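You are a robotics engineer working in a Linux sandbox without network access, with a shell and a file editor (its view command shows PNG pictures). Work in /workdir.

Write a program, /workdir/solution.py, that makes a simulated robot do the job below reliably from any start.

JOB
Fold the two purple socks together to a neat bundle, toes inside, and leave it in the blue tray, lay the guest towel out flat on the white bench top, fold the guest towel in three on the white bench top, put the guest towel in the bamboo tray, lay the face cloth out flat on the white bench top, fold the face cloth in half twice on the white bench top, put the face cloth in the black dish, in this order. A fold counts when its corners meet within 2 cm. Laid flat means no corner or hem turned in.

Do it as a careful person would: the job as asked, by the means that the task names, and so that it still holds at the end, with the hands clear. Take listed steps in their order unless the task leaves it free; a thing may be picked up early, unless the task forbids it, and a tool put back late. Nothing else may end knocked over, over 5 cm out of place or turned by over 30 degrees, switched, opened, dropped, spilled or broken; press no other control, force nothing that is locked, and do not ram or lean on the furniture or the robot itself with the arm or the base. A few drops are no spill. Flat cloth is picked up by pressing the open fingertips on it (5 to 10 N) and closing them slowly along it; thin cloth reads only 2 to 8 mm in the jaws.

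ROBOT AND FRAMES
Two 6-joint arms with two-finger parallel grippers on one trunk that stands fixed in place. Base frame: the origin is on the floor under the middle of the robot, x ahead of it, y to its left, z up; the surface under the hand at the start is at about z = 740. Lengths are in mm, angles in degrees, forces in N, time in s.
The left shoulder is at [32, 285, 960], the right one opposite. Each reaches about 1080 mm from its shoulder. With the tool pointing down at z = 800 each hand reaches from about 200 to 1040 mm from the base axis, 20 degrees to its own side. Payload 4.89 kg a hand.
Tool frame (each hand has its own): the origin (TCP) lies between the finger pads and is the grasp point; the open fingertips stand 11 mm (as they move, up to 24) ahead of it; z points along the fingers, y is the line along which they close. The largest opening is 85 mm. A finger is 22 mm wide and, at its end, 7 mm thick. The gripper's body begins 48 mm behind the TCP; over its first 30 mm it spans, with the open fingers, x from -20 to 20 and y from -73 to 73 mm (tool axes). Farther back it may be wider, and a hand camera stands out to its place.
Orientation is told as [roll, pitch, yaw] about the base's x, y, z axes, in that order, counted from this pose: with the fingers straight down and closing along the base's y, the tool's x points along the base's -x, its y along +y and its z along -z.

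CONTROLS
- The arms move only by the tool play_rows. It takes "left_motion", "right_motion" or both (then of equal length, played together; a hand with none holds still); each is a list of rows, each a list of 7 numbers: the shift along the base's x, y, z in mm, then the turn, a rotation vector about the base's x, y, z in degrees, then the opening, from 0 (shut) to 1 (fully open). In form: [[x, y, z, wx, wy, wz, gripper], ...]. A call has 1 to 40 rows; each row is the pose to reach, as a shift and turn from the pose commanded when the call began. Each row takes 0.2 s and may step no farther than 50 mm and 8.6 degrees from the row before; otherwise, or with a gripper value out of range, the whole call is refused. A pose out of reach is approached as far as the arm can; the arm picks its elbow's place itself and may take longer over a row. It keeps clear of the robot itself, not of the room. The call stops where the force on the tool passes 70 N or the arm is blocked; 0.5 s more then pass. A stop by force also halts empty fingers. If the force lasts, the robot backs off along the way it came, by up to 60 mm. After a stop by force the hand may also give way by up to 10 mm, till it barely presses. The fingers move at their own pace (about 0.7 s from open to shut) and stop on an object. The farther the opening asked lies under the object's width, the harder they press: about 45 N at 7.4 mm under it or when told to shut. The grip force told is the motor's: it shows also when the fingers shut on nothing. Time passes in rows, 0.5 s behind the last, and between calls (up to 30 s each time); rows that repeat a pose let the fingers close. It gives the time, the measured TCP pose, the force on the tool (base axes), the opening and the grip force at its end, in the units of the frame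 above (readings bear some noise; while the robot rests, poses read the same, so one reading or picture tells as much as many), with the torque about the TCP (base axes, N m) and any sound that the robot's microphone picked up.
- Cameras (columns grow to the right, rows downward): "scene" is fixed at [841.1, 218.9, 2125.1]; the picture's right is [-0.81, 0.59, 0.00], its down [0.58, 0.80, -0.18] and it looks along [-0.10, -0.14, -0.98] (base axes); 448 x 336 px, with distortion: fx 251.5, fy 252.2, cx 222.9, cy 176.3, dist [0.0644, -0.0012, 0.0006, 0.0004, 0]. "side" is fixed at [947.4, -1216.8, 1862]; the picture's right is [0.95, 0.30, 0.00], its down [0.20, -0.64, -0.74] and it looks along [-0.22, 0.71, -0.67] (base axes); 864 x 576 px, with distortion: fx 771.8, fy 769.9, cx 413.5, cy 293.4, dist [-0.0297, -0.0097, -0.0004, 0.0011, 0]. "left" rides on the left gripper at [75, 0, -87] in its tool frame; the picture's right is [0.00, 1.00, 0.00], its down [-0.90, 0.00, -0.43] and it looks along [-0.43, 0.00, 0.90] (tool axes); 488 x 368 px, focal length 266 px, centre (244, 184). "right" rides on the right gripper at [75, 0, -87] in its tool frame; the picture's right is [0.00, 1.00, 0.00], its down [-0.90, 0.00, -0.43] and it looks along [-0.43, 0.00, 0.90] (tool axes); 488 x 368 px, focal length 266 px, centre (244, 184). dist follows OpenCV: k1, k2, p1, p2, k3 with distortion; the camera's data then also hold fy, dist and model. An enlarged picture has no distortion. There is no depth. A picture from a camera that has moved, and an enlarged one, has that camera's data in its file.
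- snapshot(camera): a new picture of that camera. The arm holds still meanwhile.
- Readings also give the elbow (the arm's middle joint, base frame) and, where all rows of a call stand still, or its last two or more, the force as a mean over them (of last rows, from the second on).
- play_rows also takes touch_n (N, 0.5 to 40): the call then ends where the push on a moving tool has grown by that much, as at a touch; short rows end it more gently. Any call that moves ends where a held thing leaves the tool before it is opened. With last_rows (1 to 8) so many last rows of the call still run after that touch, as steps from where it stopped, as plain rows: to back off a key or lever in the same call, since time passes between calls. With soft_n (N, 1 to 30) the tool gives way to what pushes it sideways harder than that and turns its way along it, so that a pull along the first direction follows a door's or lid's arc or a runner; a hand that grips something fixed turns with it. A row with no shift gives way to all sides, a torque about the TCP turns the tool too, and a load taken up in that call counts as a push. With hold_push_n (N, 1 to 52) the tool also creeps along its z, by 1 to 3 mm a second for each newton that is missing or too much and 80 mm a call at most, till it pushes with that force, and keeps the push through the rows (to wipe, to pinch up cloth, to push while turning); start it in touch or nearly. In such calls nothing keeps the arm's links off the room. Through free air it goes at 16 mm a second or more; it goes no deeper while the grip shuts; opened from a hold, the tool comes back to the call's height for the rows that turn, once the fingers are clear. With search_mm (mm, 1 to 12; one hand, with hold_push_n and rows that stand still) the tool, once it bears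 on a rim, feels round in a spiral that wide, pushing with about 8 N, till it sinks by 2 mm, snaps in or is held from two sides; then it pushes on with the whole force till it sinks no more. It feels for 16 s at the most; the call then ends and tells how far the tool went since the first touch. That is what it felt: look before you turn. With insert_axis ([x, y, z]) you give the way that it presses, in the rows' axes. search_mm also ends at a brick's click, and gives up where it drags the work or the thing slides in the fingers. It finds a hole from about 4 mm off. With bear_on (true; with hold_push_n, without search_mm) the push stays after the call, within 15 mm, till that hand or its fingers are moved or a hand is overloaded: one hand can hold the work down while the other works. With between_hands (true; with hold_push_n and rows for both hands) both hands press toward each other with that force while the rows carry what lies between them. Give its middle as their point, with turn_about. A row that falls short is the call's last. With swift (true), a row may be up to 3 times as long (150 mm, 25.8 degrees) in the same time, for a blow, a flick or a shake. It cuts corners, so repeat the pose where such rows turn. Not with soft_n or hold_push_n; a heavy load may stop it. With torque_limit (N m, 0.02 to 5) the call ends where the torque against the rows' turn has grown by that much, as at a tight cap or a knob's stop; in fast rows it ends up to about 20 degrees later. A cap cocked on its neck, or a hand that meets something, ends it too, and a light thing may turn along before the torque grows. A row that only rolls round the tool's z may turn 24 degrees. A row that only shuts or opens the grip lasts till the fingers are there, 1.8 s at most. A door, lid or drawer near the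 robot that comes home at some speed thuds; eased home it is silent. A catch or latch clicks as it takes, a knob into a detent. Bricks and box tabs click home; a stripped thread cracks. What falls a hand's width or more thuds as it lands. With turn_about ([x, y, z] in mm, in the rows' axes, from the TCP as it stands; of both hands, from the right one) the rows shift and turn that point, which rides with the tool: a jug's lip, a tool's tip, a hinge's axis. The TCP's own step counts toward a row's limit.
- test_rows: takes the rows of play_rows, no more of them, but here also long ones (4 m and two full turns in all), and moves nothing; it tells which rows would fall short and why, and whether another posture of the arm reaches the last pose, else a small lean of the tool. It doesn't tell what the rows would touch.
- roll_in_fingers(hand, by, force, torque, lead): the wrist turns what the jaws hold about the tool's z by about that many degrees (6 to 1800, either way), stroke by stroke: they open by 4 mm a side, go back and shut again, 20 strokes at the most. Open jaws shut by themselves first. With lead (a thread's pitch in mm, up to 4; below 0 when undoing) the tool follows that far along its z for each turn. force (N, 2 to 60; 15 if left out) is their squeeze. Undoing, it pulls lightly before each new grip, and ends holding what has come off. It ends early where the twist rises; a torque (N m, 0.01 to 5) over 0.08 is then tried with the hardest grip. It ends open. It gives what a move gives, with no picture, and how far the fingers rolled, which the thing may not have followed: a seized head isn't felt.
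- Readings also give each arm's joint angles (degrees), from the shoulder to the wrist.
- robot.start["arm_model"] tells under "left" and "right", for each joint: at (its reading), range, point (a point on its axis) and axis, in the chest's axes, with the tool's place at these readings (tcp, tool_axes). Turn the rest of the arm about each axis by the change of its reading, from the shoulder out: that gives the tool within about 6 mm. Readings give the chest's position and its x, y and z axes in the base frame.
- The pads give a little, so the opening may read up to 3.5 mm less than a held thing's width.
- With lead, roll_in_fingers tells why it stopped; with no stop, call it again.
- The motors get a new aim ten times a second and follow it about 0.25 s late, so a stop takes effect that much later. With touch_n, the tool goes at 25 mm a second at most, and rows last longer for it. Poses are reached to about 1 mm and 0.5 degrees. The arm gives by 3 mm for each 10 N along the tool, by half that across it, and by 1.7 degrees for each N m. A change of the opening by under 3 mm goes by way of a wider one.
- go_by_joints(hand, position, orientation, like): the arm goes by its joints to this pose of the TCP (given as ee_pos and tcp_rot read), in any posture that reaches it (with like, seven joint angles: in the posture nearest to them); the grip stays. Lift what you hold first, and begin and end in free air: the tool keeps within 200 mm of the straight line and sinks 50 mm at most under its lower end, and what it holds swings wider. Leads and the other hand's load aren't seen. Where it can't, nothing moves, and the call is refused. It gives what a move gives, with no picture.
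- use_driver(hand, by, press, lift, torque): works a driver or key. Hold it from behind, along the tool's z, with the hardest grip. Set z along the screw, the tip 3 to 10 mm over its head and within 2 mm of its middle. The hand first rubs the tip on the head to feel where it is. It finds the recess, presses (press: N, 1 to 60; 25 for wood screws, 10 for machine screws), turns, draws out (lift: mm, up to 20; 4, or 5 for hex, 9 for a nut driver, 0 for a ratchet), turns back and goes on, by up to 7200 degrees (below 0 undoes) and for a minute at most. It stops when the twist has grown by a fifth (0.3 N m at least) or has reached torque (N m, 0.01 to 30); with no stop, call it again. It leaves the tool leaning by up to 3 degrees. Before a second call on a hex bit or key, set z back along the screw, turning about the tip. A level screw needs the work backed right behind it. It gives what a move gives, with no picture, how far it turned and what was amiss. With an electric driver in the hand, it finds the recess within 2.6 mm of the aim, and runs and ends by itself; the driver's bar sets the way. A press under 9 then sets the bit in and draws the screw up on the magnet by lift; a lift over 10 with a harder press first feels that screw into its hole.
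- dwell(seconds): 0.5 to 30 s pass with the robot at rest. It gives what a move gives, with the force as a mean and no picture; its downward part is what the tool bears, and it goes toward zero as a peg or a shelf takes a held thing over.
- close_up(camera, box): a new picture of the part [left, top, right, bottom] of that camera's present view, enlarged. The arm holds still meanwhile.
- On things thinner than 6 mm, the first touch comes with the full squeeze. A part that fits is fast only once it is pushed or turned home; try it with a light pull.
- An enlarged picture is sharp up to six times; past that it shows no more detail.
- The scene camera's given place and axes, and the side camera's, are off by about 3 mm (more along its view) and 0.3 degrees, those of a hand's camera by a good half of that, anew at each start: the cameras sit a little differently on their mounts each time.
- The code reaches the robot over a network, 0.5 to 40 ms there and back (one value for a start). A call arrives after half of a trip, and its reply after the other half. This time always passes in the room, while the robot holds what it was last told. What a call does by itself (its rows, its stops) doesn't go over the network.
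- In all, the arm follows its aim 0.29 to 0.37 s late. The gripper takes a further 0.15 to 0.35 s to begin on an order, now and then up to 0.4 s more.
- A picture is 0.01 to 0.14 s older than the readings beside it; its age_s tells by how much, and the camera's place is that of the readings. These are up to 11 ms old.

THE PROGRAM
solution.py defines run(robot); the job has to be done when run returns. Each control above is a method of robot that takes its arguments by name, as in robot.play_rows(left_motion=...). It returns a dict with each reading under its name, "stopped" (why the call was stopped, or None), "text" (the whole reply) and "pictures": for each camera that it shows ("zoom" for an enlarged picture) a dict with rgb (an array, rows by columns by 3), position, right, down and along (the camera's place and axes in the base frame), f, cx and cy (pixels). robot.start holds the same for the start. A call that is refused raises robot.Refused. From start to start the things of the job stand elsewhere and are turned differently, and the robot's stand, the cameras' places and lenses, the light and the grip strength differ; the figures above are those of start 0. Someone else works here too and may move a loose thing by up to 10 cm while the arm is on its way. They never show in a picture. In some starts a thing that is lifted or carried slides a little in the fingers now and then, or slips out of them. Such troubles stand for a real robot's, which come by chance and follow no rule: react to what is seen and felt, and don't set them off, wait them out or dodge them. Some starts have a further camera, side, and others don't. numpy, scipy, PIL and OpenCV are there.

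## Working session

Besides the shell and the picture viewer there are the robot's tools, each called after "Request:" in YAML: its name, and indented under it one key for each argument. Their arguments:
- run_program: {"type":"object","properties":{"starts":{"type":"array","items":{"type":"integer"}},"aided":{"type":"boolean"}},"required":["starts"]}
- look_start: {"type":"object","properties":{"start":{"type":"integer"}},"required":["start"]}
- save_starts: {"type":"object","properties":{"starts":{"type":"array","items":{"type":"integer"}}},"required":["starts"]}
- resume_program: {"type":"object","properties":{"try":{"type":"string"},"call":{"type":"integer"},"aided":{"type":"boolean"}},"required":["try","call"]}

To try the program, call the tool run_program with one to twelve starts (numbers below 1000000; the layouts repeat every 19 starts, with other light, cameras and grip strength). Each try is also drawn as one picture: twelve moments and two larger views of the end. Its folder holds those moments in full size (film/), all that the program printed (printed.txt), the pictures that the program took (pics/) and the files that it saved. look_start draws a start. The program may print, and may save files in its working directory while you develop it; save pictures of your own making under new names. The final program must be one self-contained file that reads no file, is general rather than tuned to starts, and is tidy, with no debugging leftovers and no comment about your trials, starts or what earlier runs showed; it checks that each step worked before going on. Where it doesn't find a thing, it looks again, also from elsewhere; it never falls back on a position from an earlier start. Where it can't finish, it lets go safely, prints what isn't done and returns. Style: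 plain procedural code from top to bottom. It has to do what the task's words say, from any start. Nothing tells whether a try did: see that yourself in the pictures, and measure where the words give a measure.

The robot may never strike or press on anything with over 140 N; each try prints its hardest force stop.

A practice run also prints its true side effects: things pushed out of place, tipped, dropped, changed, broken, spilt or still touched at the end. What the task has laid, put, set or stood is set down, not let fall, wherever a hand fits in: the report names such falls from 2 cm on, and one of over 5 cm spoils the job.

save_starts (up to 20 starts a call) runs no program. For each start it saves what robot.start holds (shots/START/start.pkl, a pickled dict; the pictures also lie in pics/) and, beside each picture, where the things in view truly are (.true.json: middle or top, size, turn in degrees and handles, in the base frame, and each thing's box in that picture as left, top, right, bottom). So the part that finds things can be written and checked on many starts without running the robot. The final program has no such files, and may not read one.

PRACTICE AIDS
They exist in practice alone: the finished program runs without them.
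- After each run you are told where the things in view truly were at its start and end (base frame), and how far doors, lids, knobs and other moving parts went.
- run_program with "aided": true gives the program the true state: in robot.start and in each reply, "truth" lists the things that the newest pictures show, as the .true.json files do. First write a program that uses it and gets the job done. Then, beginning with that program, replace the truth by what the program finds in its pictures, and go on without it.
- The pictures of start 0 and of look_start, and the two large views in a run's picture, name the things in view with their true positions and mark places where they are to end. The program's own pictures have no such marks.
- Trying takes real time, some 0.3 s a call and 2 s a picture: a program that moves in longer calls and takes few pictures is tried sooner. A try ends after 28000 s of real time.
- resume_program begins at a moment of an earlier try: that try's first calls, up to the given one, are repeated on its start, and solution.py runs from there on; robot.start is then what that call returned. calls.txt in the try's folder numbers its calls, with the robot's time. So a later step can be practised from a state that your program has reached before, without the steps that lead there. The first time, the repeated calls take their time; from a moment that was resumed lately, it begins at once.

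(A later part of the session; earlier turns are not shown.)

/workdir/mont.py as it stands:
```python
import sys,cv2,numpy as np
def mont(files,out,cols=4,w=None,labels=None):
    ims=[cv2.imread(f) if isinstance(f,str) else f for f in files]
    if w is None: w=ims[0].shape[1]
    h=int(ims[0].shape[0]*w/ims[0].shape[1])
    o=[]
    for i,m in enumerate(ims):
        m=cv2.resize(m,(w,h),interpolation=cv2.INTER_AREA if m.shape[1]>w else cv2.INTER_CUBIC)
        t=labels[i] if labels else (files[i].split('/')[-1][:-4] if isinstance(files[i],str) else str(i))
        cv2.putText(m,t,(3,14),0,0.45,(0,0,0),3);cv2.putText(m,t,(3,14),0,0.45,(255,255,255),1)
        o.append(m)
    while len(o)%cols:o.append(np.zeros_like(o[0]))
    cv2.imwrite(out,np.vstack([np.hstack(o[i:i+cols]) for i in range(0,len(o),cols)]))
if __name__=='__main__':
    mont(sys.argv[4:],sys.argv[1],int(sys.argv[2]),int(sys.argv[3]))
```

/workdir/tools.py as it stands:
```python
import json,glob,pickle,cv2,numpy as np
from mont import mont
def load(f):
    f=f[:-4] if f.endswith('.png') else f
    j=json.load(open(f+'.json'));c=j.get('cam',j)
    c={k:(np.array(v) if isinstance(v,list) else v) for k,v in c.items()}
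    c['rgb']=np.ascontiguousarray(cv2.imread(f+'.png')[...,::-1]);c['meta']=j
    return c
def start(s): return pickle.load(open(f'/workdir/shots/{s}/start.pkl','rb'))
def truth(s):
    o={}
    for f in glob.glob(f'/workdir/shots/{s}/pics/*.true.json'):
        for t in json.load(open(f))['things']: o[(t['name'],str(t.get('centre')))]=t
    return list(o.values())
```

```bash
cd /workdir && md5sum solution.py && ls -d runs/021_* && echo ---- && cat ver.py && echo ---- && cat ov.py && echo ---- && cat sm.sh
```

```text
c8ea0309264352c01fbd6d4a6cb1d356  solution.py
runs/021_start519
runs/021_start520
runs/021_start521
runs/021_start522
runs/021_start523
runs/021_start524
runs/021_start525
----
import numpy as np,cv2,glob,sys,pickle
from tools import load
from mont import mont
g={};exec(open('/workdir/solution.py').read(),g);g['S'].update(top=740.,white={})
def white(d):
    f=[f for f in sorted(glob.glob(d+'/*_left.png'),key=num) if num(f)>0][0]
    px=load(f)['rgb'].reshape(-1,3).astype(np.float32);gr=px.min(1);return np.median(px[gr>=np.percentile(gr,88)],0)
def num(f):return int(f.split('/')[-1].split('_')[0])
def pic(f,w):
    p=load(f);p['image']=p['rgb'].astype(np.float32)/w;return p
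def stages(run,s):
    d=f'/workdir/keep/{run}_start{s}';w=white(d);Z=sorted(glob.glob(d+'/*_zoom.png'),key=num)
    aim=[]
    for f in Z:
        p=load(f);r=np.array(p['along'])+np.array(p['right'])*(244-p['cx'])/p['f']+np.array(p['down'])*(184-p['cy'])/p['f']
        aim.append((np.array(p['position'])+r*(750-p['position'][2])/r[2])[:2])
    aim=np.array(aim)
    t=[i for i,a in enumerate(aim) if a[0]>860 and a[1]>330][-1]
    k=[i for i,a in enumerate(aim) if a[0]<800 and a[1]>440][-1]
    return w,{'sock':Z[:k+1],'towel':Z[t-3:t+1],'cloth':Z[-4:]},Z,aim
def crop(f,w,kind,h,r,scale=1,gain=None):
    p=pic(f,w);v=g['top_view'](p,h);b=g['blobs'](g['colour_mask'](v,kind),1500);m=b[0]
    P=np.argwhere(m);c=((P.min(0)+P.max(0))/2)+[450,-650]
    n=int(2*r*scale);xs=c[0]+(np.arange(n)-n/2)/scale;ys=c[1]+(np.arange(n)-n/2)/scale
    pts=np.stack([*np.meshgrid(xs,ys,indexing='ij'),np.full((n,n),740.+h)],-1);uv=g['project'](p,pts).astype(np.float32)
    o=cv2.remap(p['image'],uv[...,0],uv[...,1],cv2.INTER_CUBIC)
    gain=gain or 175/np.median(v[m].max(1))
    o=np.ascontiguousarray(np.clip(o*gain,0,255).astype(np.uint8)[...,::-1])
    cv2.line(o,(8,n-8),(8+int(20*scale),n-8),(0,0,255),3)
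    return o,v,m
if __name__=='__main__':
    run=sys.argv[1];S=list(range(int(sys.argv[2]),int(sys.argv[3])+1));R={s:stages(run,s) for s in S};pickle.dump(R,open(f'/tmp/R{run}.pkl','wb'))
    np.set_printoptions(precision=0,suppress=True)
    for kind,H,RR in(('towel',(2,6,10,17),(240,170,170,190)),('cloth',(2,6,12,17),(165,160,95,105))):
        for i,name in enumerate(('flat','fold1','fold2','tray')):
            ims=[]
            for s in S:
                w,st=R[s][:2];o,v,m=crop(st[kind][i],w,kind,H[i],RR[i],240/RR[i]);ims.append(o)
                print(kind,name,s,g['spans_of'](m).ravel(),'box',g['size_of'](g['box_of'](m)),'area%',round(100*m.sum()/np.prod(g['SIZES'][kind]),1),'edges',g['stray_edges'](v,m,kind))
            mont(ims,f'/workdir/v/{run}_{kind}_{name}.png',4,480,[f'{s} {kind} {name}' for s in S])
    ims=[];L=[]
    for s in S:
        w,st=R[s][:2];print(s,'sock pictures',len(st['sock']))
        for f,r in zip(st['sock'][-4:],(220,180,110,110)):ims.append(crop(f,w,'sock',10,r,120/r)[0]);L.append(f'{s} {num(f)}')
    mont(ims,f'/workdir/v/{run}_socks.png',8,240,L)
----
from ver import *
run=sys.argv[1];R=pickle.load(open(f'/tmp/R{run}.pkl','rb'))
def ortho(p,c,r,scale,h):
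    n=int(2*r*scale);xs=c[0]+(np.arange(n)-n/2)/scale;ys=c[1]+(np.arange(n)-n/2)/scale
    uv=g['project'](p,np.stack([*np.meshgrid(xs,ys,indexing='ij'),np.full((n,n),740.+h)],-1)).astype(np.float32)
    return np.ascontiguousarray(np.clip(cv2.remap(p['image'],uv[...,0],uv[...,1],cv2.INTER_CUBIC)*200,0,255).astype(np.uint8)[...,::-1])
ims=[]
for s in R:
    w,st=R[s][:2];P=[pic(f,w) for f in st['cloth'][:3]]
    M=[g['blobs'](g['colour_mask'](g['top_view'](p,h),'cloth'),1500)[0] for p,h in zip(P,(2,5,10))]
    c=g['points_of'](M[2]).mean(0);o=ortho(P[2],c,96,2.5,10)
    for m,col in zip(M[:2],((255,0,0),(0,0,255))):
        cv2.polylines(o,[np.int32(((g['outline'](m)-c)*2.5+240)[:,::-1])],True,col,1)
    ims.append(o);print(s,np.round(np.array(P[2]['position'])-[*c,740]))
mont(ims,f'v/{run}_ov.png',4,480,[str(s) for s in R])
----
#!/bin/bash
for d in runs/$1_start*; do echo "== ${d##*start}"; grep -E "STEP|RETRY|FLAT|DROP|BOX|share [0-9]" $d/log.txt | sed -E 's/s\/[0-9]+:/:/; s/STEP the (\w+).*/STEP \1/; s/RETRY //; s/.*BOX (\w+) .*\]\]\] \[(\[.*\])\] [0-9.]+ (T|F)[a-z]+ edges ([0-9]+)/\1\2\3e\4/; s/.* share ([0-9]+)\.[0-9]( [0-9]+)?.*/sh\1\2/; s/\.[0-9]//g; s/, /,/g; s/the cloth slipped or.*/SLIP/; s/the next corner does not show/NEXT/; s/the fingers did not get the cloth/EMPTY/; s/the corners do not meet/MEET/; s/a hem is turned.*/HEM/' | cut -c1-50 | tr '\n' '|' | cut -c1-1800; echo; done
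```

```bash
cd /workdir && for d in runs/021_start*; do k=keep/$(basename $d); mkdir -p $k; cp $d/pics/* $d/printed.txt $d/calls.txt $k/; done; python ver.py 021 519 525 && python - <<'E'
import cv2,numpy as np
for kind in ('towel','cloth'):
    rows=[]
    for name in ('flat','fold1','fold2'):
        im=cv2.imread(f'/workdir/v/021_{kind}_{name}.png')
        T=[im[(i//4)*480:(i//4+1)*480,(i%4)*480:(i%4+1)*480] for i in range(7)]
        rows.append(np.hstack([cv2.resize(t,(280,280),interpolation=cv2.INTER_AREA) for t in T]))
    cv2.imwrite(f'/workdir/v/021_{kind}_stages.png',np.vstack(rows))
E
```

```text
towel flat 519 [420. 420. 280. 278.] box [421. 281.] area% 99.3 edges 0
towel flat 520 [421. 422. 282. 278.] box [421. 283.] area% 100.1 edges 0
towel flat 521 [421. 422. 281. 279.] box [422. 280.] area% 99.7 edges 0
towel flat 522 [425. 424. 283. 280.] box [426. 283.] area% 101.1 edges 0
towel flat 523 [419. 423. 283. 280.] box [423. 283.] area% 99.8 edges 0
towel flat 524 [424. 422. 283. 282.] box [424. 284.] area% 101.2 edges 0
towel flat 525 [419. 420. 281. 277.] box [421. 283.] area% 99.2 edges 0
towel fold1 519 [282. 271. 283. 278.] box [282. 282.] area% 65.5 edges 0
towel fold1 520 [282. 279. 285. 276.] box [283. 284.] area% 66.6 edges 0
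towel fold1 521 [279. 281. 285. 277.] box [283. 285.] area% 66.4 edges 0
towel fold1 522 [276. 279. 288. 278.] box [280. 287.] area% 66.5 edges 0
towel fold1 523 [273. 277. 287. 279.] box [277. 286.] area% 65.4 edges 0
towel fold1 524 [281. 274. 289. 279.] box [280. 288.] area% 66.5 edges 0
towel fold1 525 [279. 284. 286. 276.] box [286. 285.] area% 67.4 edges 0
towel fold2 519 [147. 143. 281. 291.] box [148. 290.] area% 35.0 edges 0
towel fold2 520 [142. 146. 283. 288.] box [146. 288.] area% 34.4 edges 0
towel fold2 521 [138. 144. 287. 286.] box [144. 287.] area% 34.1 edges 0
towel fold2 522 [143. 141. 282. 289.] box [143. 289.] area% 34.2 edges 0
towel fold2 523 [136. 143. 282. 290.] box [143. 289.] area% 33.2 edges 0
towel fold2 524 [140. 140. 288. 289.] box [141. 289.] area% 33.8 edges 0
towel fold2 525 [137. 144. 284. 289.] box [143. 289.] area% 34.0 edges 0
towel tray 519 [144. 143. 280. 283.] box [145. 287.] area% 34.1 edges 0
towel tray 520 [140. 144. 283. 282.] box [144. 282.] area% 33.6 edges 0
towel tray 521 [139. 144. 283. 282.] box [143. 285.] area% 33.3 edges 0
towel tray 522 [142. 141. 283. 283.] box [143. 283.] area% 33.3 edges 0
towel tray 523 [142. 142. 283. 281.] box [142. 283.] area% 33.1 edges 7
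towel tray 524 [142. 140. 289. 285.] box [141. 288.] area% 33.6 edges 0
towel tray 525 [137. 138. 284. 292.] box [139. 291.] area% 33.2 edges 0
cloth flat 519 [270. 270. 270. 267.] box [270. 269.] area% 98.3 edges 0
cloth flat 520 [270. 268. 271. 267.] box [270. 271.] area% 99.1 edges 0
cloth flat 521 [271. 269. 271. 268.] box [271. 270.] area% 99.0 edges 0
cloth flat 522 [271. 271. 272. 269.] box [272. 273.] area% 99.3 edges 0
cloth flat 523 [271. 270. 270. 268.] box [274. 270.] area% 98.8 edges 0
cloth flat 524 [271. 272. 274. 270.] box [273. 273.] area% 100.5 edges 0
cloth flat 525 [269. 271. 272. 270.] box [272. 271.] area% 99.6 edges 0
cloth fold1 519 [137. 134. 269. 270.] box [137. 271.] area% 49.1 edges 0
cloth fold1 520 [138. 134. 272. 274.] box [137. 274.] area% 49.7 edges 0
cloth fold1 521 [134. 134. 274. 273.] box [135. 274.] area% 49.6 edges 0
cloth fold1 522 [135. 137. 276. 272.] box [137. 276.] area% 50.1 edges 1
cloth fold1 523 [136. 131. 274. 276.] box [136. 277.] area% 49.8 edges 0
cloth fold1 524 [136. 138. 276. 275.] box [138. 276.] area% 51.1 edges 0
cloth fold1 525 [135. 135. 272. 275.] box [135. 275.] area% 50.0 edges 0
cloth fold2 519 [141. 138. 135. 137.] box [140. 137.] area% 25.4 edges 0
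cloth fold2 520 [141. 139. 141. 139.] box [140. 140.] area% 26.0 edges 0
cloth fold2 521 [137. 134. 140. 135.] box [136. 139.] area% 25.2 edges 0
cloth fold2 522 [137. 136. 142. 139.] box [136. 142.] area% 25.9 edges 0
cloth fold2 523 [143. 137. 143. 141.] box [141. 142.] area% 26.6 edges 0
cloth fold2 524 [139. 139. 141. 139.] box [138. 140.] area% 26.1 edges 0
cloth fold2 525 [135. 136. 142. 137.] box [135. 142.] area% 25.7 edges 0
cloth tray 519 [148. 138. 141. 139.] box [147. 140.] area% 26.5 edges 1
cloth tray 520 [142. 139. 142. 135.] box [141. 140.] area% 25.8 edges 0
cloth tray 521 [141. 137. 142. 136.] box [139. 141.] area% 25.7 edges 0
cloth tray 522 [145. 140. 145. 140.] box [144. 146.] area% 27.2 edges 0
cloth tray 523 [146. 138. 145. 139.] box [145. 145.] area% 27.3 edges 0
cloth tray 524 [145. 140. 146. 140.] box [145. 145.] area% 27.1 edges 0
cloth tray 525 [145. 138. 144. 139.] box [144. 143.] area% 26.7 edges 0
519 sock pictures 6
520 sock pictures 5
521 sock pictures 6
522 sock pictures 5
523 sock pictures 6
524 sock pictures 6
525 sock pictures 5
```

View /workdir/v/021_socks.png

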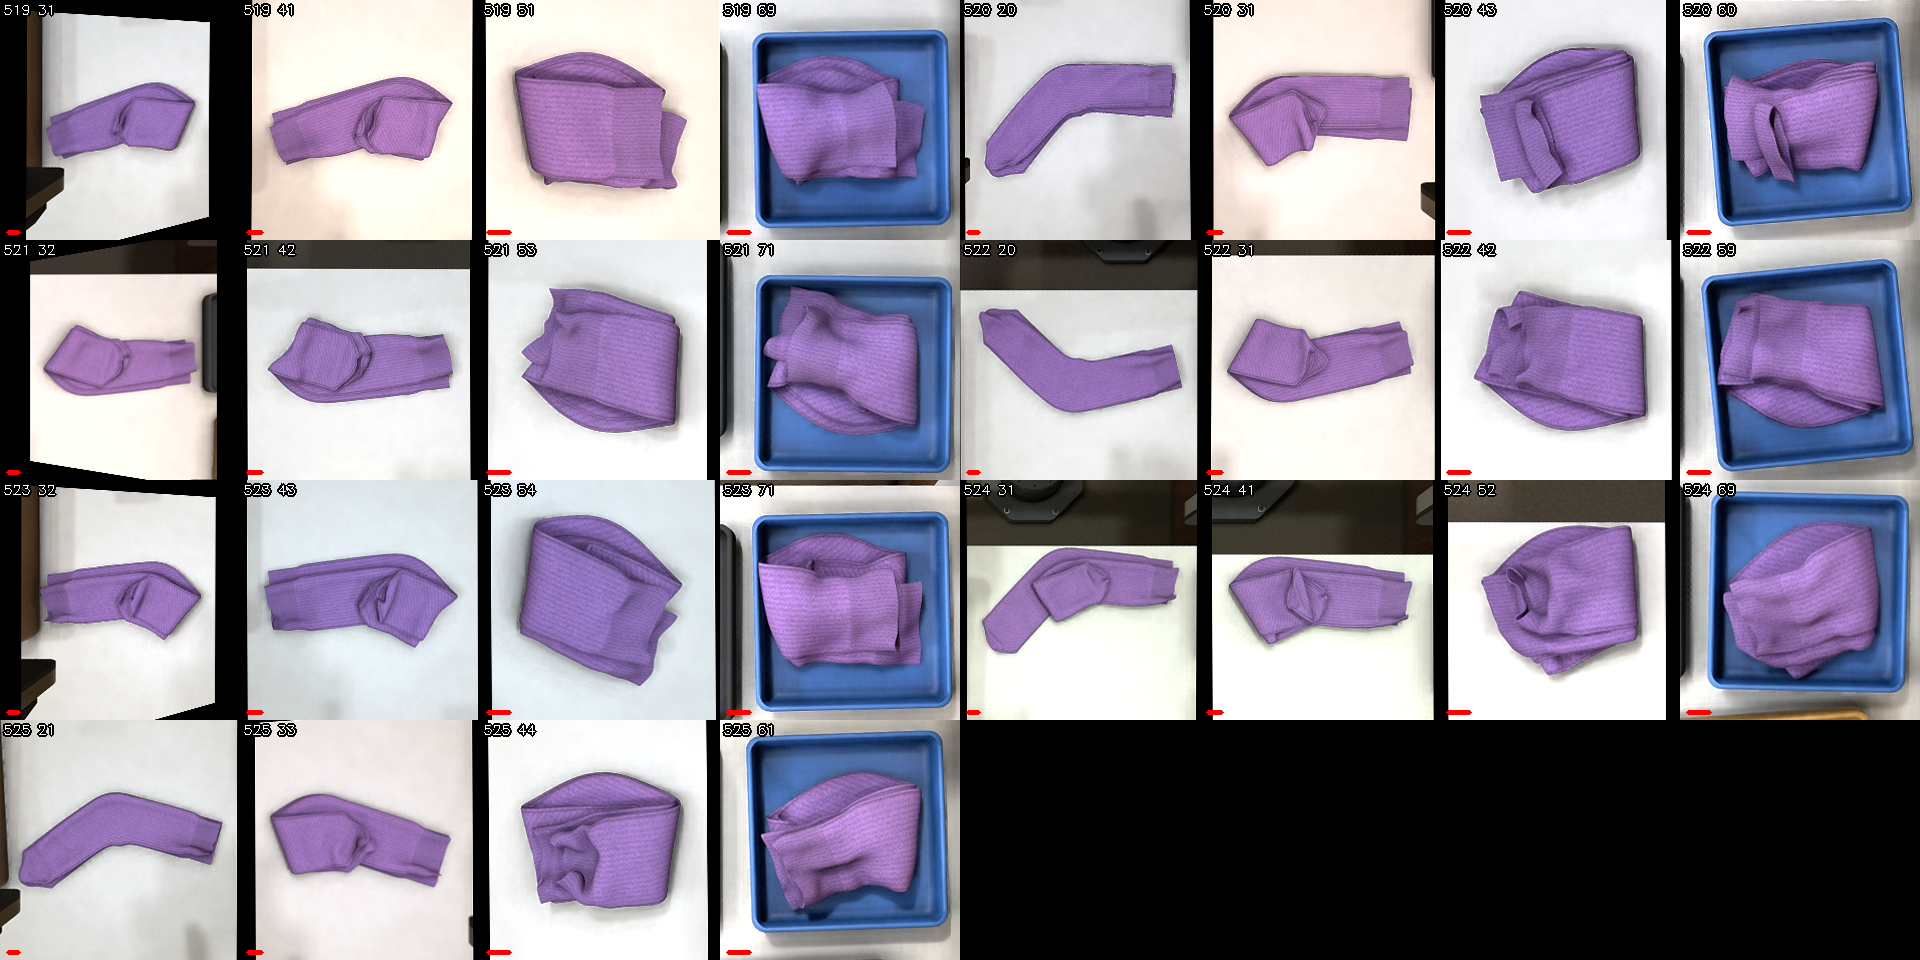

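View /workdir/v/021_towel_stages.png

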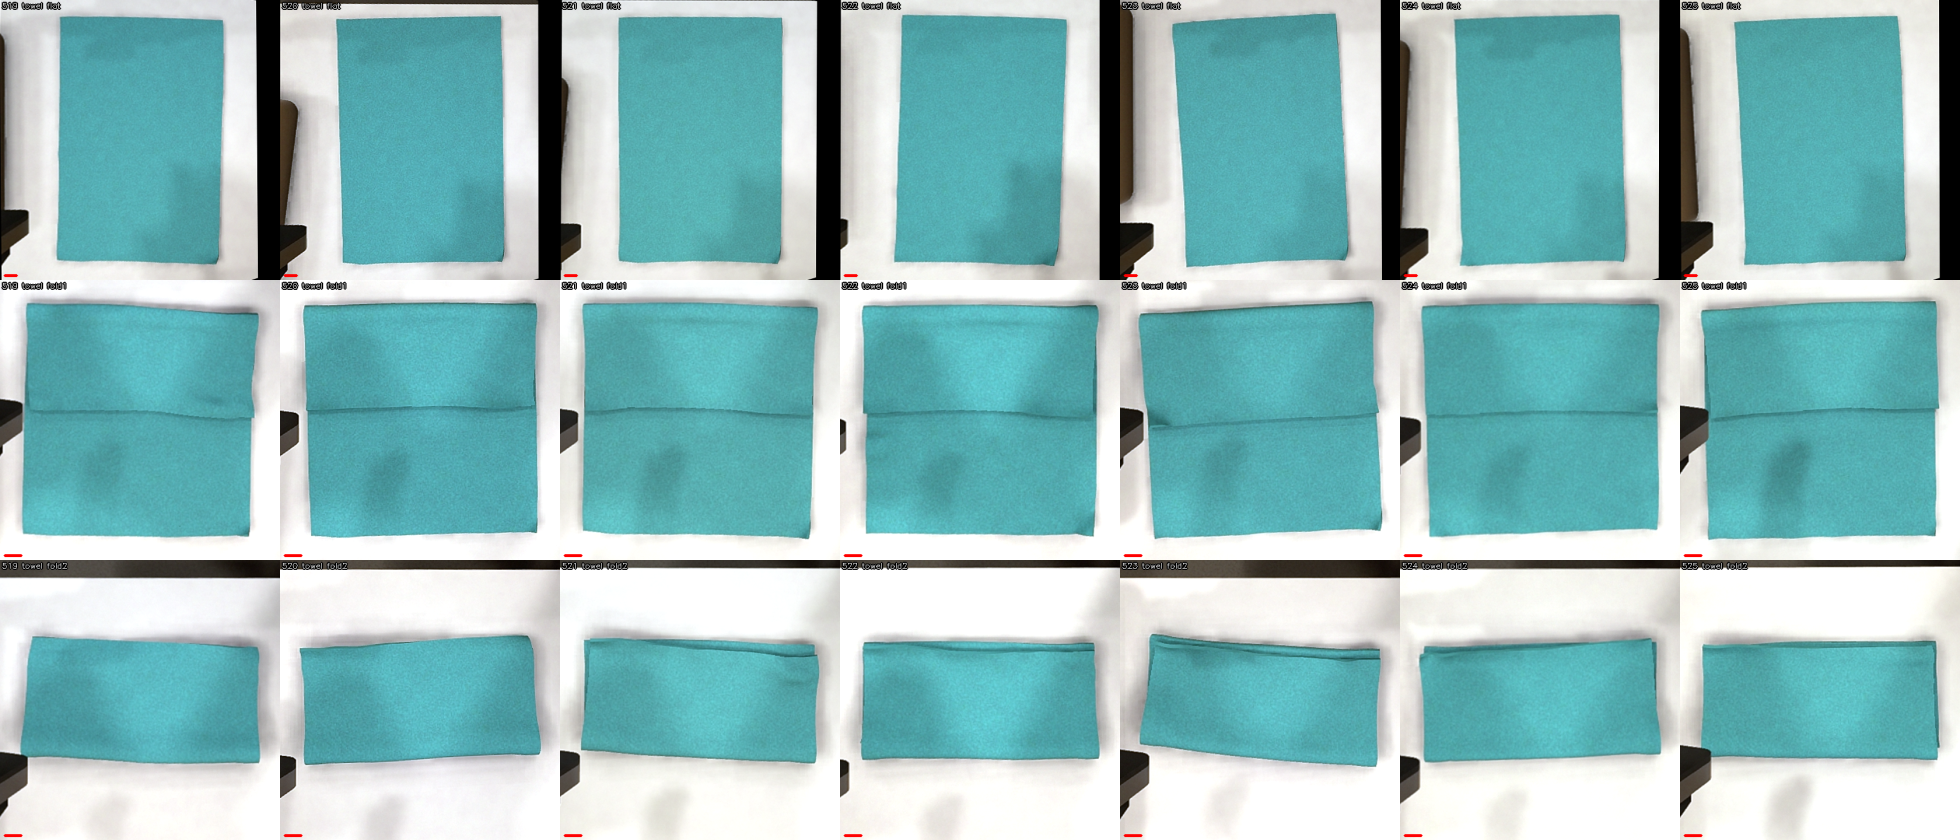

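View /workdir/v/021_towel_tray.png

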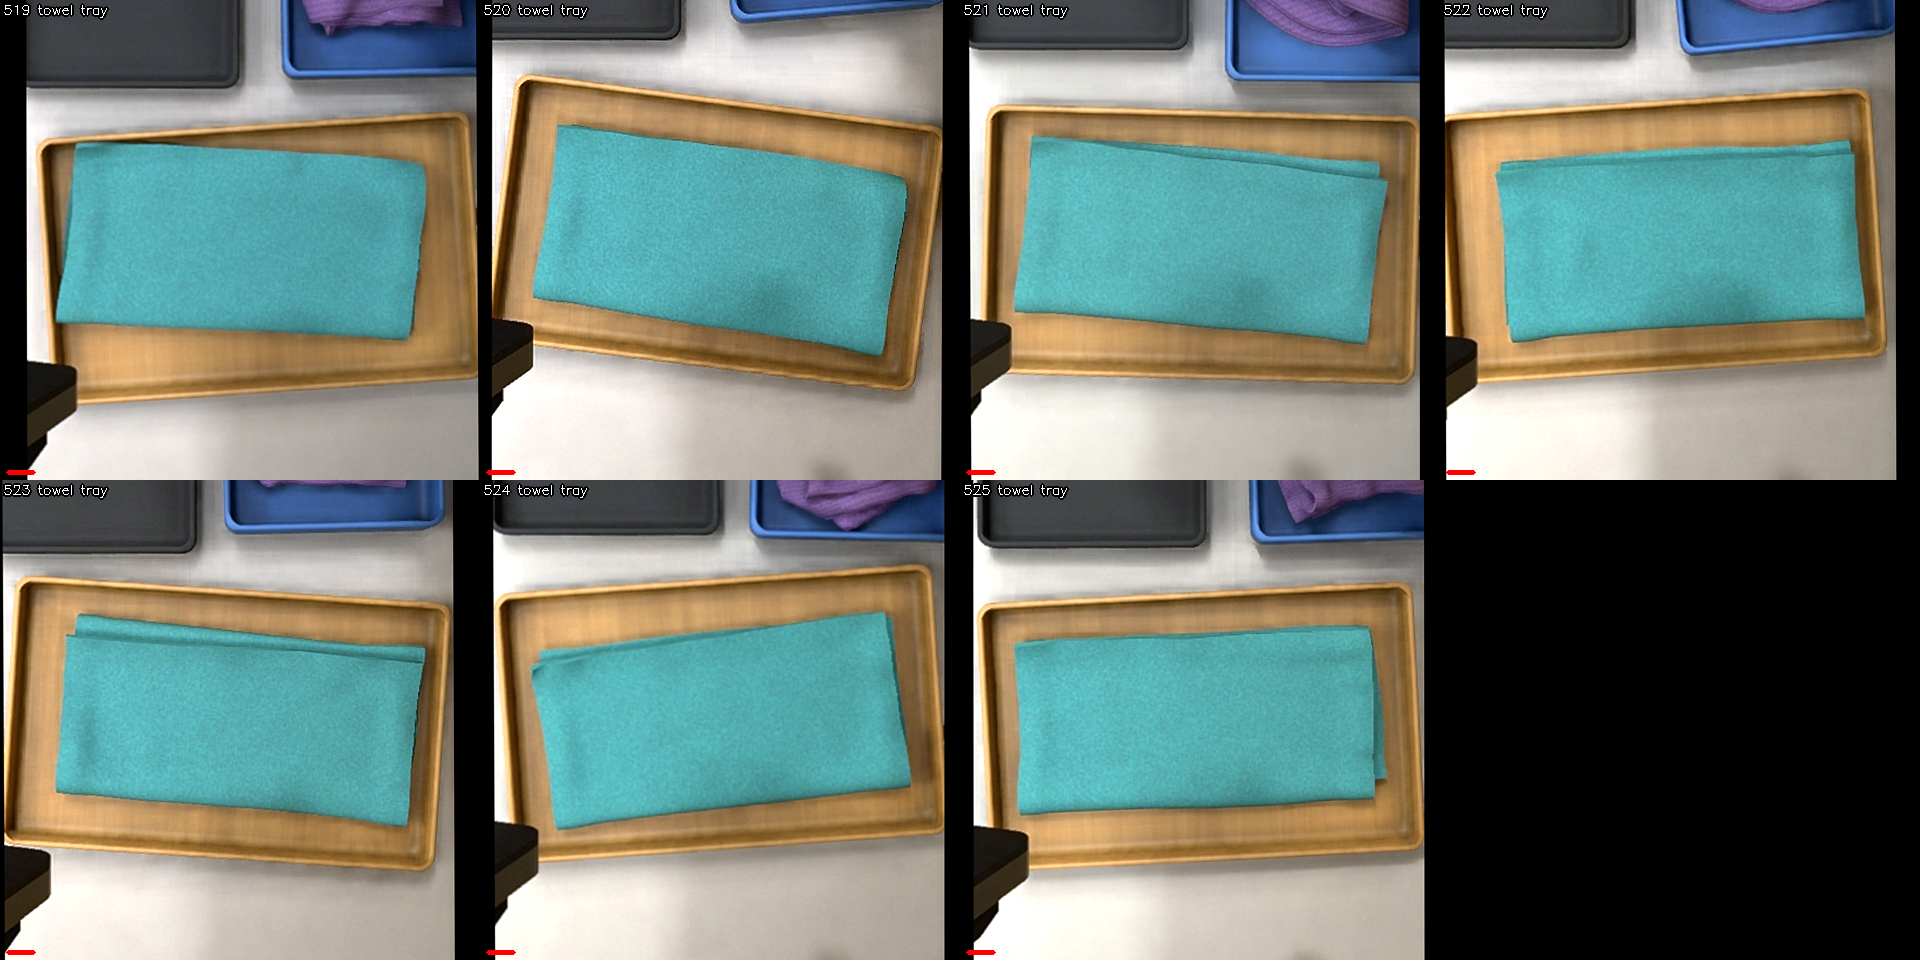

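View /workdir/v/021_cloth_stages.png

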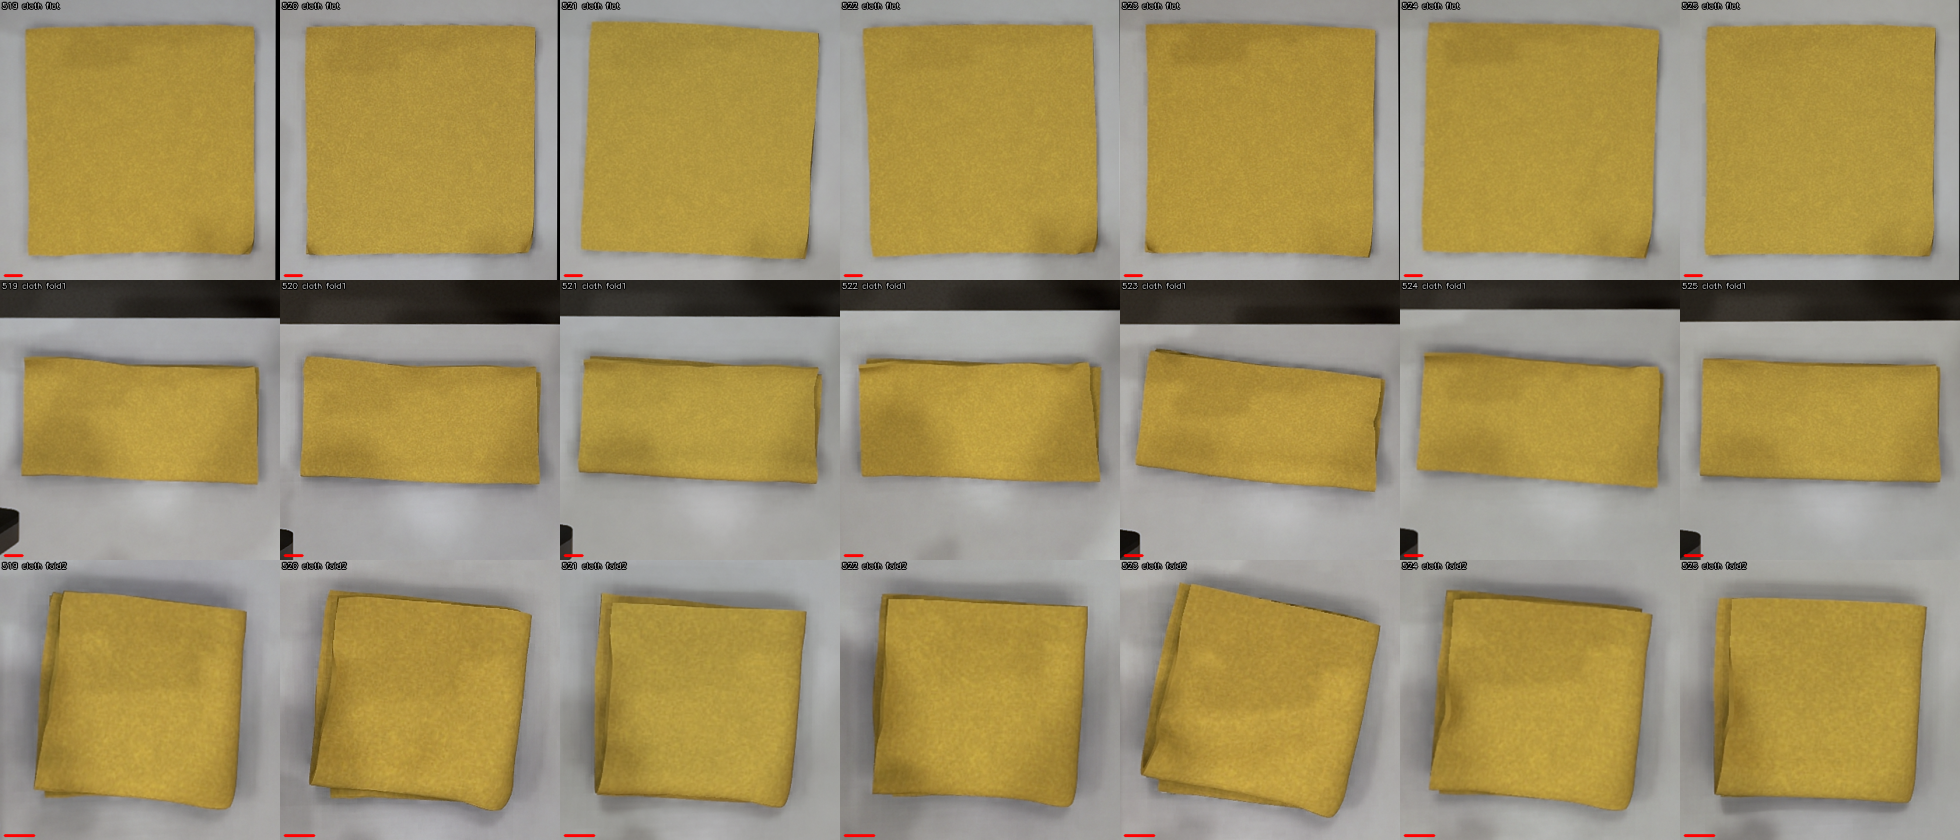

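View /workdir/v/021_cloth_tray.png

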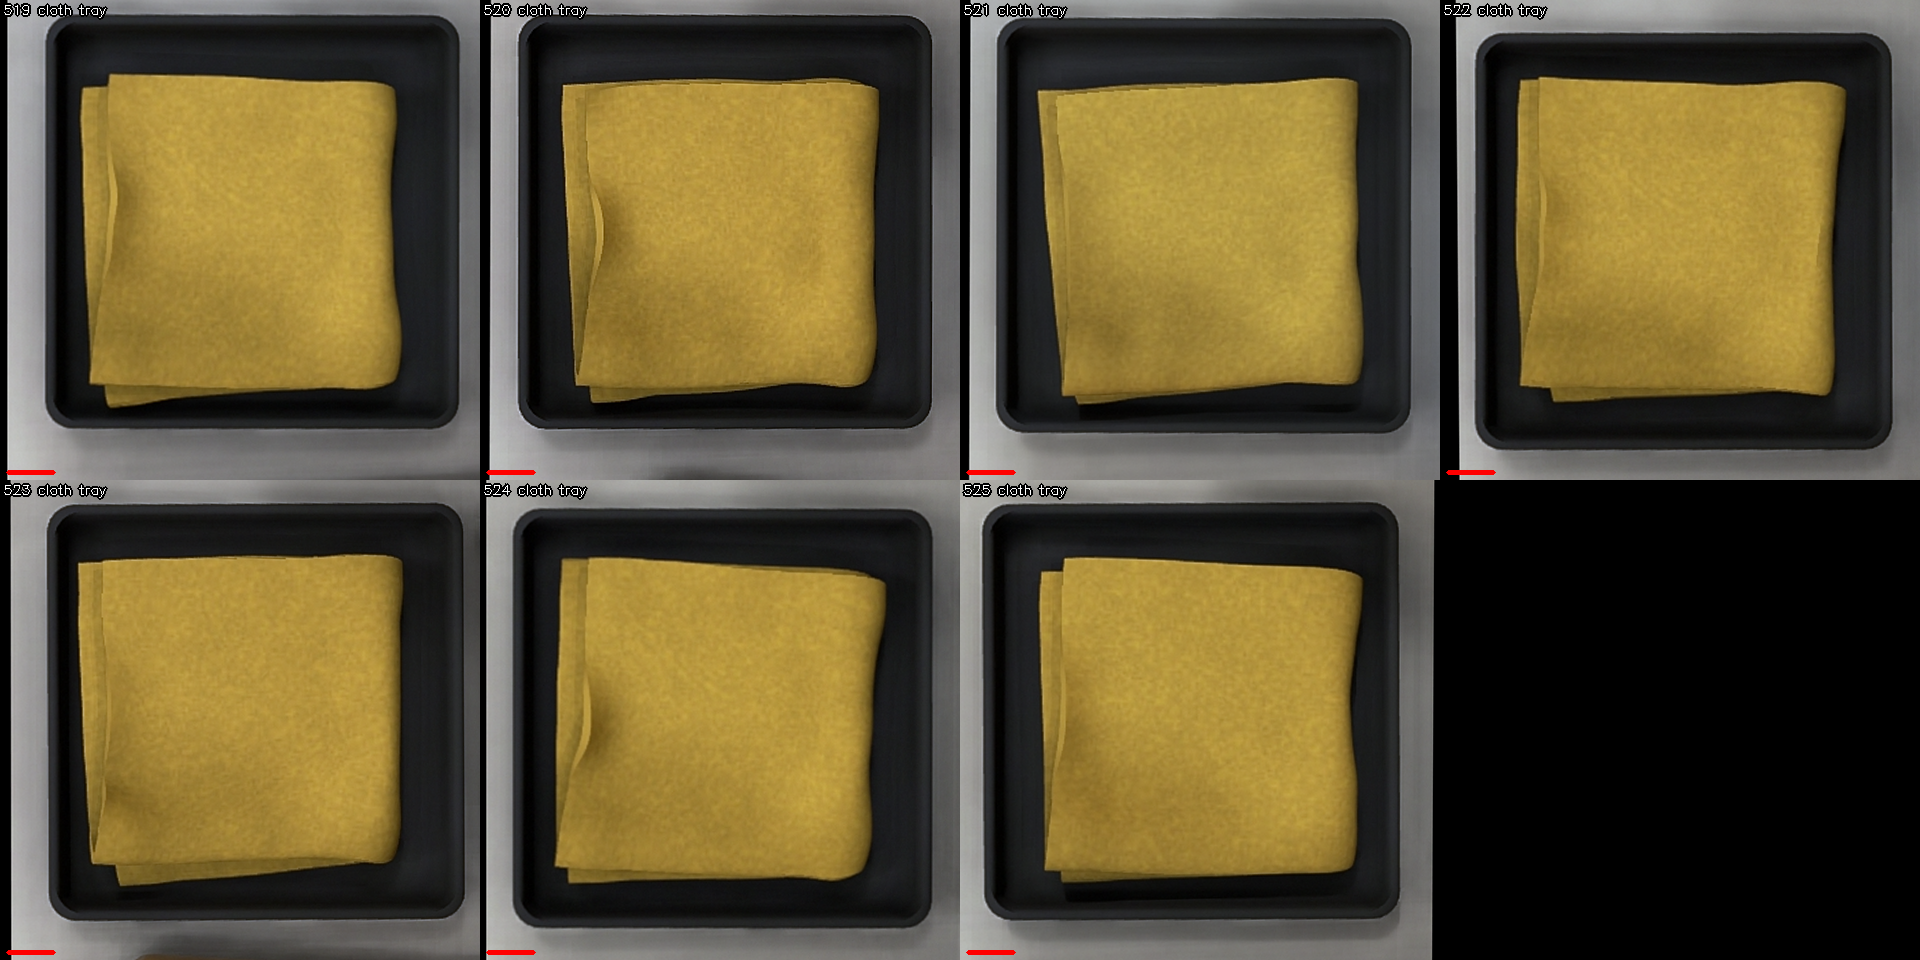

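```bash
cd /workdir && ls -la src && cat final.py && grep -n "^def \|^[A-Z_]* *=" solution.py
```

```text
total 136
drwxr-xr-x  2 agent agent  4096 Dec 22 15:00 .
drwxr-xr-x 17 agent agent  4096 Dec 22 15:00 ..
-rw-r--r--  1 agent agent  7974 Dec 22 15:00 core.py
-rw-r--r--  1 agent agent  1790 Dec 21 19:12 core0.py
-rw-r--r--  1 agent agent  2167 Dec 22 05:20 dev.py
-rw-r--r--  1 agent agent  4621 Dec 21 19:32 e1.py
-rw-r--r--  1 agent agent  1067 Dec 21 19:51 e2.py
-rw-r--r--  1 agent agent  1496 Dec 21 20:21 e3.py
-rw-r--r--  1 agent agent  1657 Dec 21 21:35 e4.py
-rw-r--r--  1 agent agent  2734 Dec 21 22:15 e5.py
-rw-r--r--  1 agent agent 12801 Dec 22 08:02 flat.py
-rw-r--r--  1 agent agent  5019 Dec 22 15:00 folds.py
-rw-r--r--  1 agent agent  8968 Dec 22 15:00 grip.py
-rw-r--r--  1 agent agent   323 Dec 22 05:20 head.py
-rw-r--r--  1 agent agent  1313 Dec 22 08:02 main.py
-rw-r--r--  1 agent agent 15661 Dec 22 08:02 see.py
-rw-r--r--  1 agent agent 10340 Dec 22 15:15 socks.py
-rw-r--r--  1 agent agent   132 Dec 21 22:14 v5.py
-rw-r--r--  1 agent agent   332 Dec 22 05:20 var.py
-rw-r--r--  1 agent agent    99 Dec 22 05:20 var0.py
-rw-r--r--  1 agent agent   141 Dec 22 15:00 var_s.py
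import re
t=''.join(open(f'/workdir/src/{n}.py').read() for n in 'head core see grip socks flat folds main'.split())
t=''.join(l for l in t.splitlines(True) if not l.rstrip().endswith('#D'))
t=re.sub(r", tag='\w+'",'',t);t=t.replace(', tag=tag','').replace(', tag)',')')
t=re.sub(r", '(tip|apex|tray|fold1|fold2)'\)",')',t)
t=re.sub(r'\n{3,}','\n\n\n',t).rstrip('\n')+'\n'
assert 'tag' not in t and 'log(' not in t.replace('np.log(','')
compile(t,'s','exec');open('/workdir/solution.py','w').write(t)
11:HANDS = ('left', 'right')
12:SIDE = {'left': 1, 'right': -1}
13:OTHER = {'left': 'right', 'right': 'left'}
14:MOST_LEAN = 44
15:TIME_LIMIT = 3500
16:DOWN = np.diag([-1.0, 1.0, -1.0])
19:COLOURS = {'sock': (255, 325, 0.17, 0.09), 'towel': (150, 200, 0.2, 0.09), 'cloth': (37.5, 60, 0.35, 0.09),
21:SIZES = {'towel': (280, 420), 'cloth': (270, 270)}
23:BOXES = {'basket': (335, 300, 65), 'blue tray': (170, 170, 32), 'bamboo tray': (210, 340, 26), 'black dish': (180, 180, 22)}
24:TRAYS = {'sock': 'blue tray', 'towel': 'bamboo tray', 'cloth': 'black dish'}
25:CONTENTS = {'basket': ('towel', 'cloth'), 'blue tray': ('sock',), 'bamboo tray': ('towel',), 'black dish': ('cloth',)}
26:BENCH = ((590, -620), (1200, -620), (1200, 640), (590, 640))
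28:SOCK = np.array([(-191, -65), (-184, -71), (-136, -80), (-30, -19), (22, -19), (159, -80), (193, -10), (30, 72),
31:S = {}
38:def check(good, trouble):
43:def time_left():
49:def vec(*a):
53:def unit(v):
58:def norm(v):
62:def heading(v):
66:def toward(angle):
70:def wrap(angle, period=360):
74:def perp(v):
82:def axes(pose):
87:def keep(reply):
92:def here(hand):
103:def arm_plane(hand, pose):
113:def in_reach(hand, pose, stretch=795):
127:def raised(pose, by):
131:def play(ways, step=48, **options):
163:def force(hand):
168:def width(hand):
172:def holds(hand):
176:def carry(ways, step=44):
182:def tip_length(opening):
186:def tip_offset(pose):
194:def tip_pose(xy, z, yaw, lean, opening):
200:def tip_at(hand, xy, height, yaw, lean=(0, 0), opening=0, stretch=800):
210:def tip_of(hand):
215:def begin(robot):
226:def project(picture, points):
233:def balance(picture, hand):
244:def photo(hand, low=None, high=None):
263:def top_view(picture, height=2):
275:def colour_mask(image, kind, least=None):
284:def disc(radius):
288:def blobs(mask, least=300):
297:def points_of(mask):
301:def outline(mask):
312:def turning(line, span=20):
318:def inward_at(line, index, span=28):
323:def sharpest_near(line, index, reach=12):
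328:def corners_of(mask):
353:def in_order(points):
359:def box_of(mask):
364:def size_of(box):
369:def spans_of(mask):
377:def stray_edges(view, mask, kind):
387:def placed(shape, fit):
393:def filled(polygon):
398:def rectangle(size):
402:def fit_shape(mask, shape, turns, mirrors=(1,)):
431:def rim_of(name, margin=0):
435:def free_bench():
441:def rim_gap(points, name):
448:def on_free_bench(xy, margin):
452:def hand_for(xy):
458:def rest_pose(hand):
462:def drawn_in(hand, pose):
469:def look_pose(hand, xy, height=420):
475:def survey_pose(hand, x=745, y=330):
481:def go_alone(hand, pose):
485:def see(hand, xy, radius, height=2):
490:def mask_of(view, kind):
496:def look(kind, hand='left'):
507:def look_over(kind, xy, radius, level):
517:def strayed(mask):
522:def search(kind):
534:def survey(hands=HANDS):
563:def nearest_yaw(inward, near):
568:def edge_grip(edge, inward, near, layers=1, opening=36):
574:def top_grip(xy, inward, near, opening):
582:def grip_pose(hand, grip, height):
595:def has_room(hand, grip):
606:def corner_grip(hand, corner, near=None):
613:def touch(hand, depth, push=3):
618:def pinch(grips, press=2.3, push=3):
645:def let_go(outward, opening=28, rise=1, ahead=0):
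656:def put_down():
671:def times_tried(points, within=25):
675:def take_heap(kind, mask, hand=None):
692:def lift(hand, height):
697:def fold(grips, targets, under, pull=0, release=28, back=22, ahead=0):
718:def share_in(mask, name, margin=0):
725:def find_sock(mask, other=None):
731:def beyond(sock):
736:def way_of(fit, direction):
740:def reach_of(mask, origin, direction):
747:def end_grip(mask, end, direction):
759:def sock_grips(sock):
766:def effort(upper, lower):
775:def stack_socks(upper, lower):
802:def trail_sock(hand, lower):
813:def take_sock(part):
827:def pair_socks():
845:def pull_socks(mask, way):
857:def fold_socks_at(mask, pair, limb, length, under, most_turn):
885:def bundle_socks():
892:def check_bundle(mask):
896:def stow_socks(mask, along):
921:def gather_socks():
934:def draw_out(hand, kind, short):
951:def hand_over(hand):
960:def next_corner(corners, held):
967:def take_two_corners(hand, kind, short):
1001:def stretch(most):
1010:def hold_apart(x, span, height, yaw, back=0, stretch=800):
1016:def carry_apart(poses, step=40):
1020:def spread(kind, span):
1029:def corners_near(hand, kind, xy, radius):
1037:def take_neighbour(keeper, kind):
1050:def lay_down(kind):
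1066:def flat_corners(mask, kind):
1080:def hem_grip(hand, corner, toward_other, kind):
1086:def best_hem(mask, kind):
1105:def take_hem(hem, kind):
1125:def take_corner(mask, kind):
1137:def put_back(mask):
1145:def lay_flat(kind):
1174:def fold_hem(ends, marks, under, pull=0):
1184:def measure(kind, middle, size, slack, level):
1193:def fold_in_three(corners):
1204:def fold_in_four(corners):
1217:def line_up(grips, spot, along):
1225:def stow(kind, box):
1251:def do_socks():
1257:def do_towel():
1261:def do_cloth():
1265:def finish(step):
1282:def run(robot):
```

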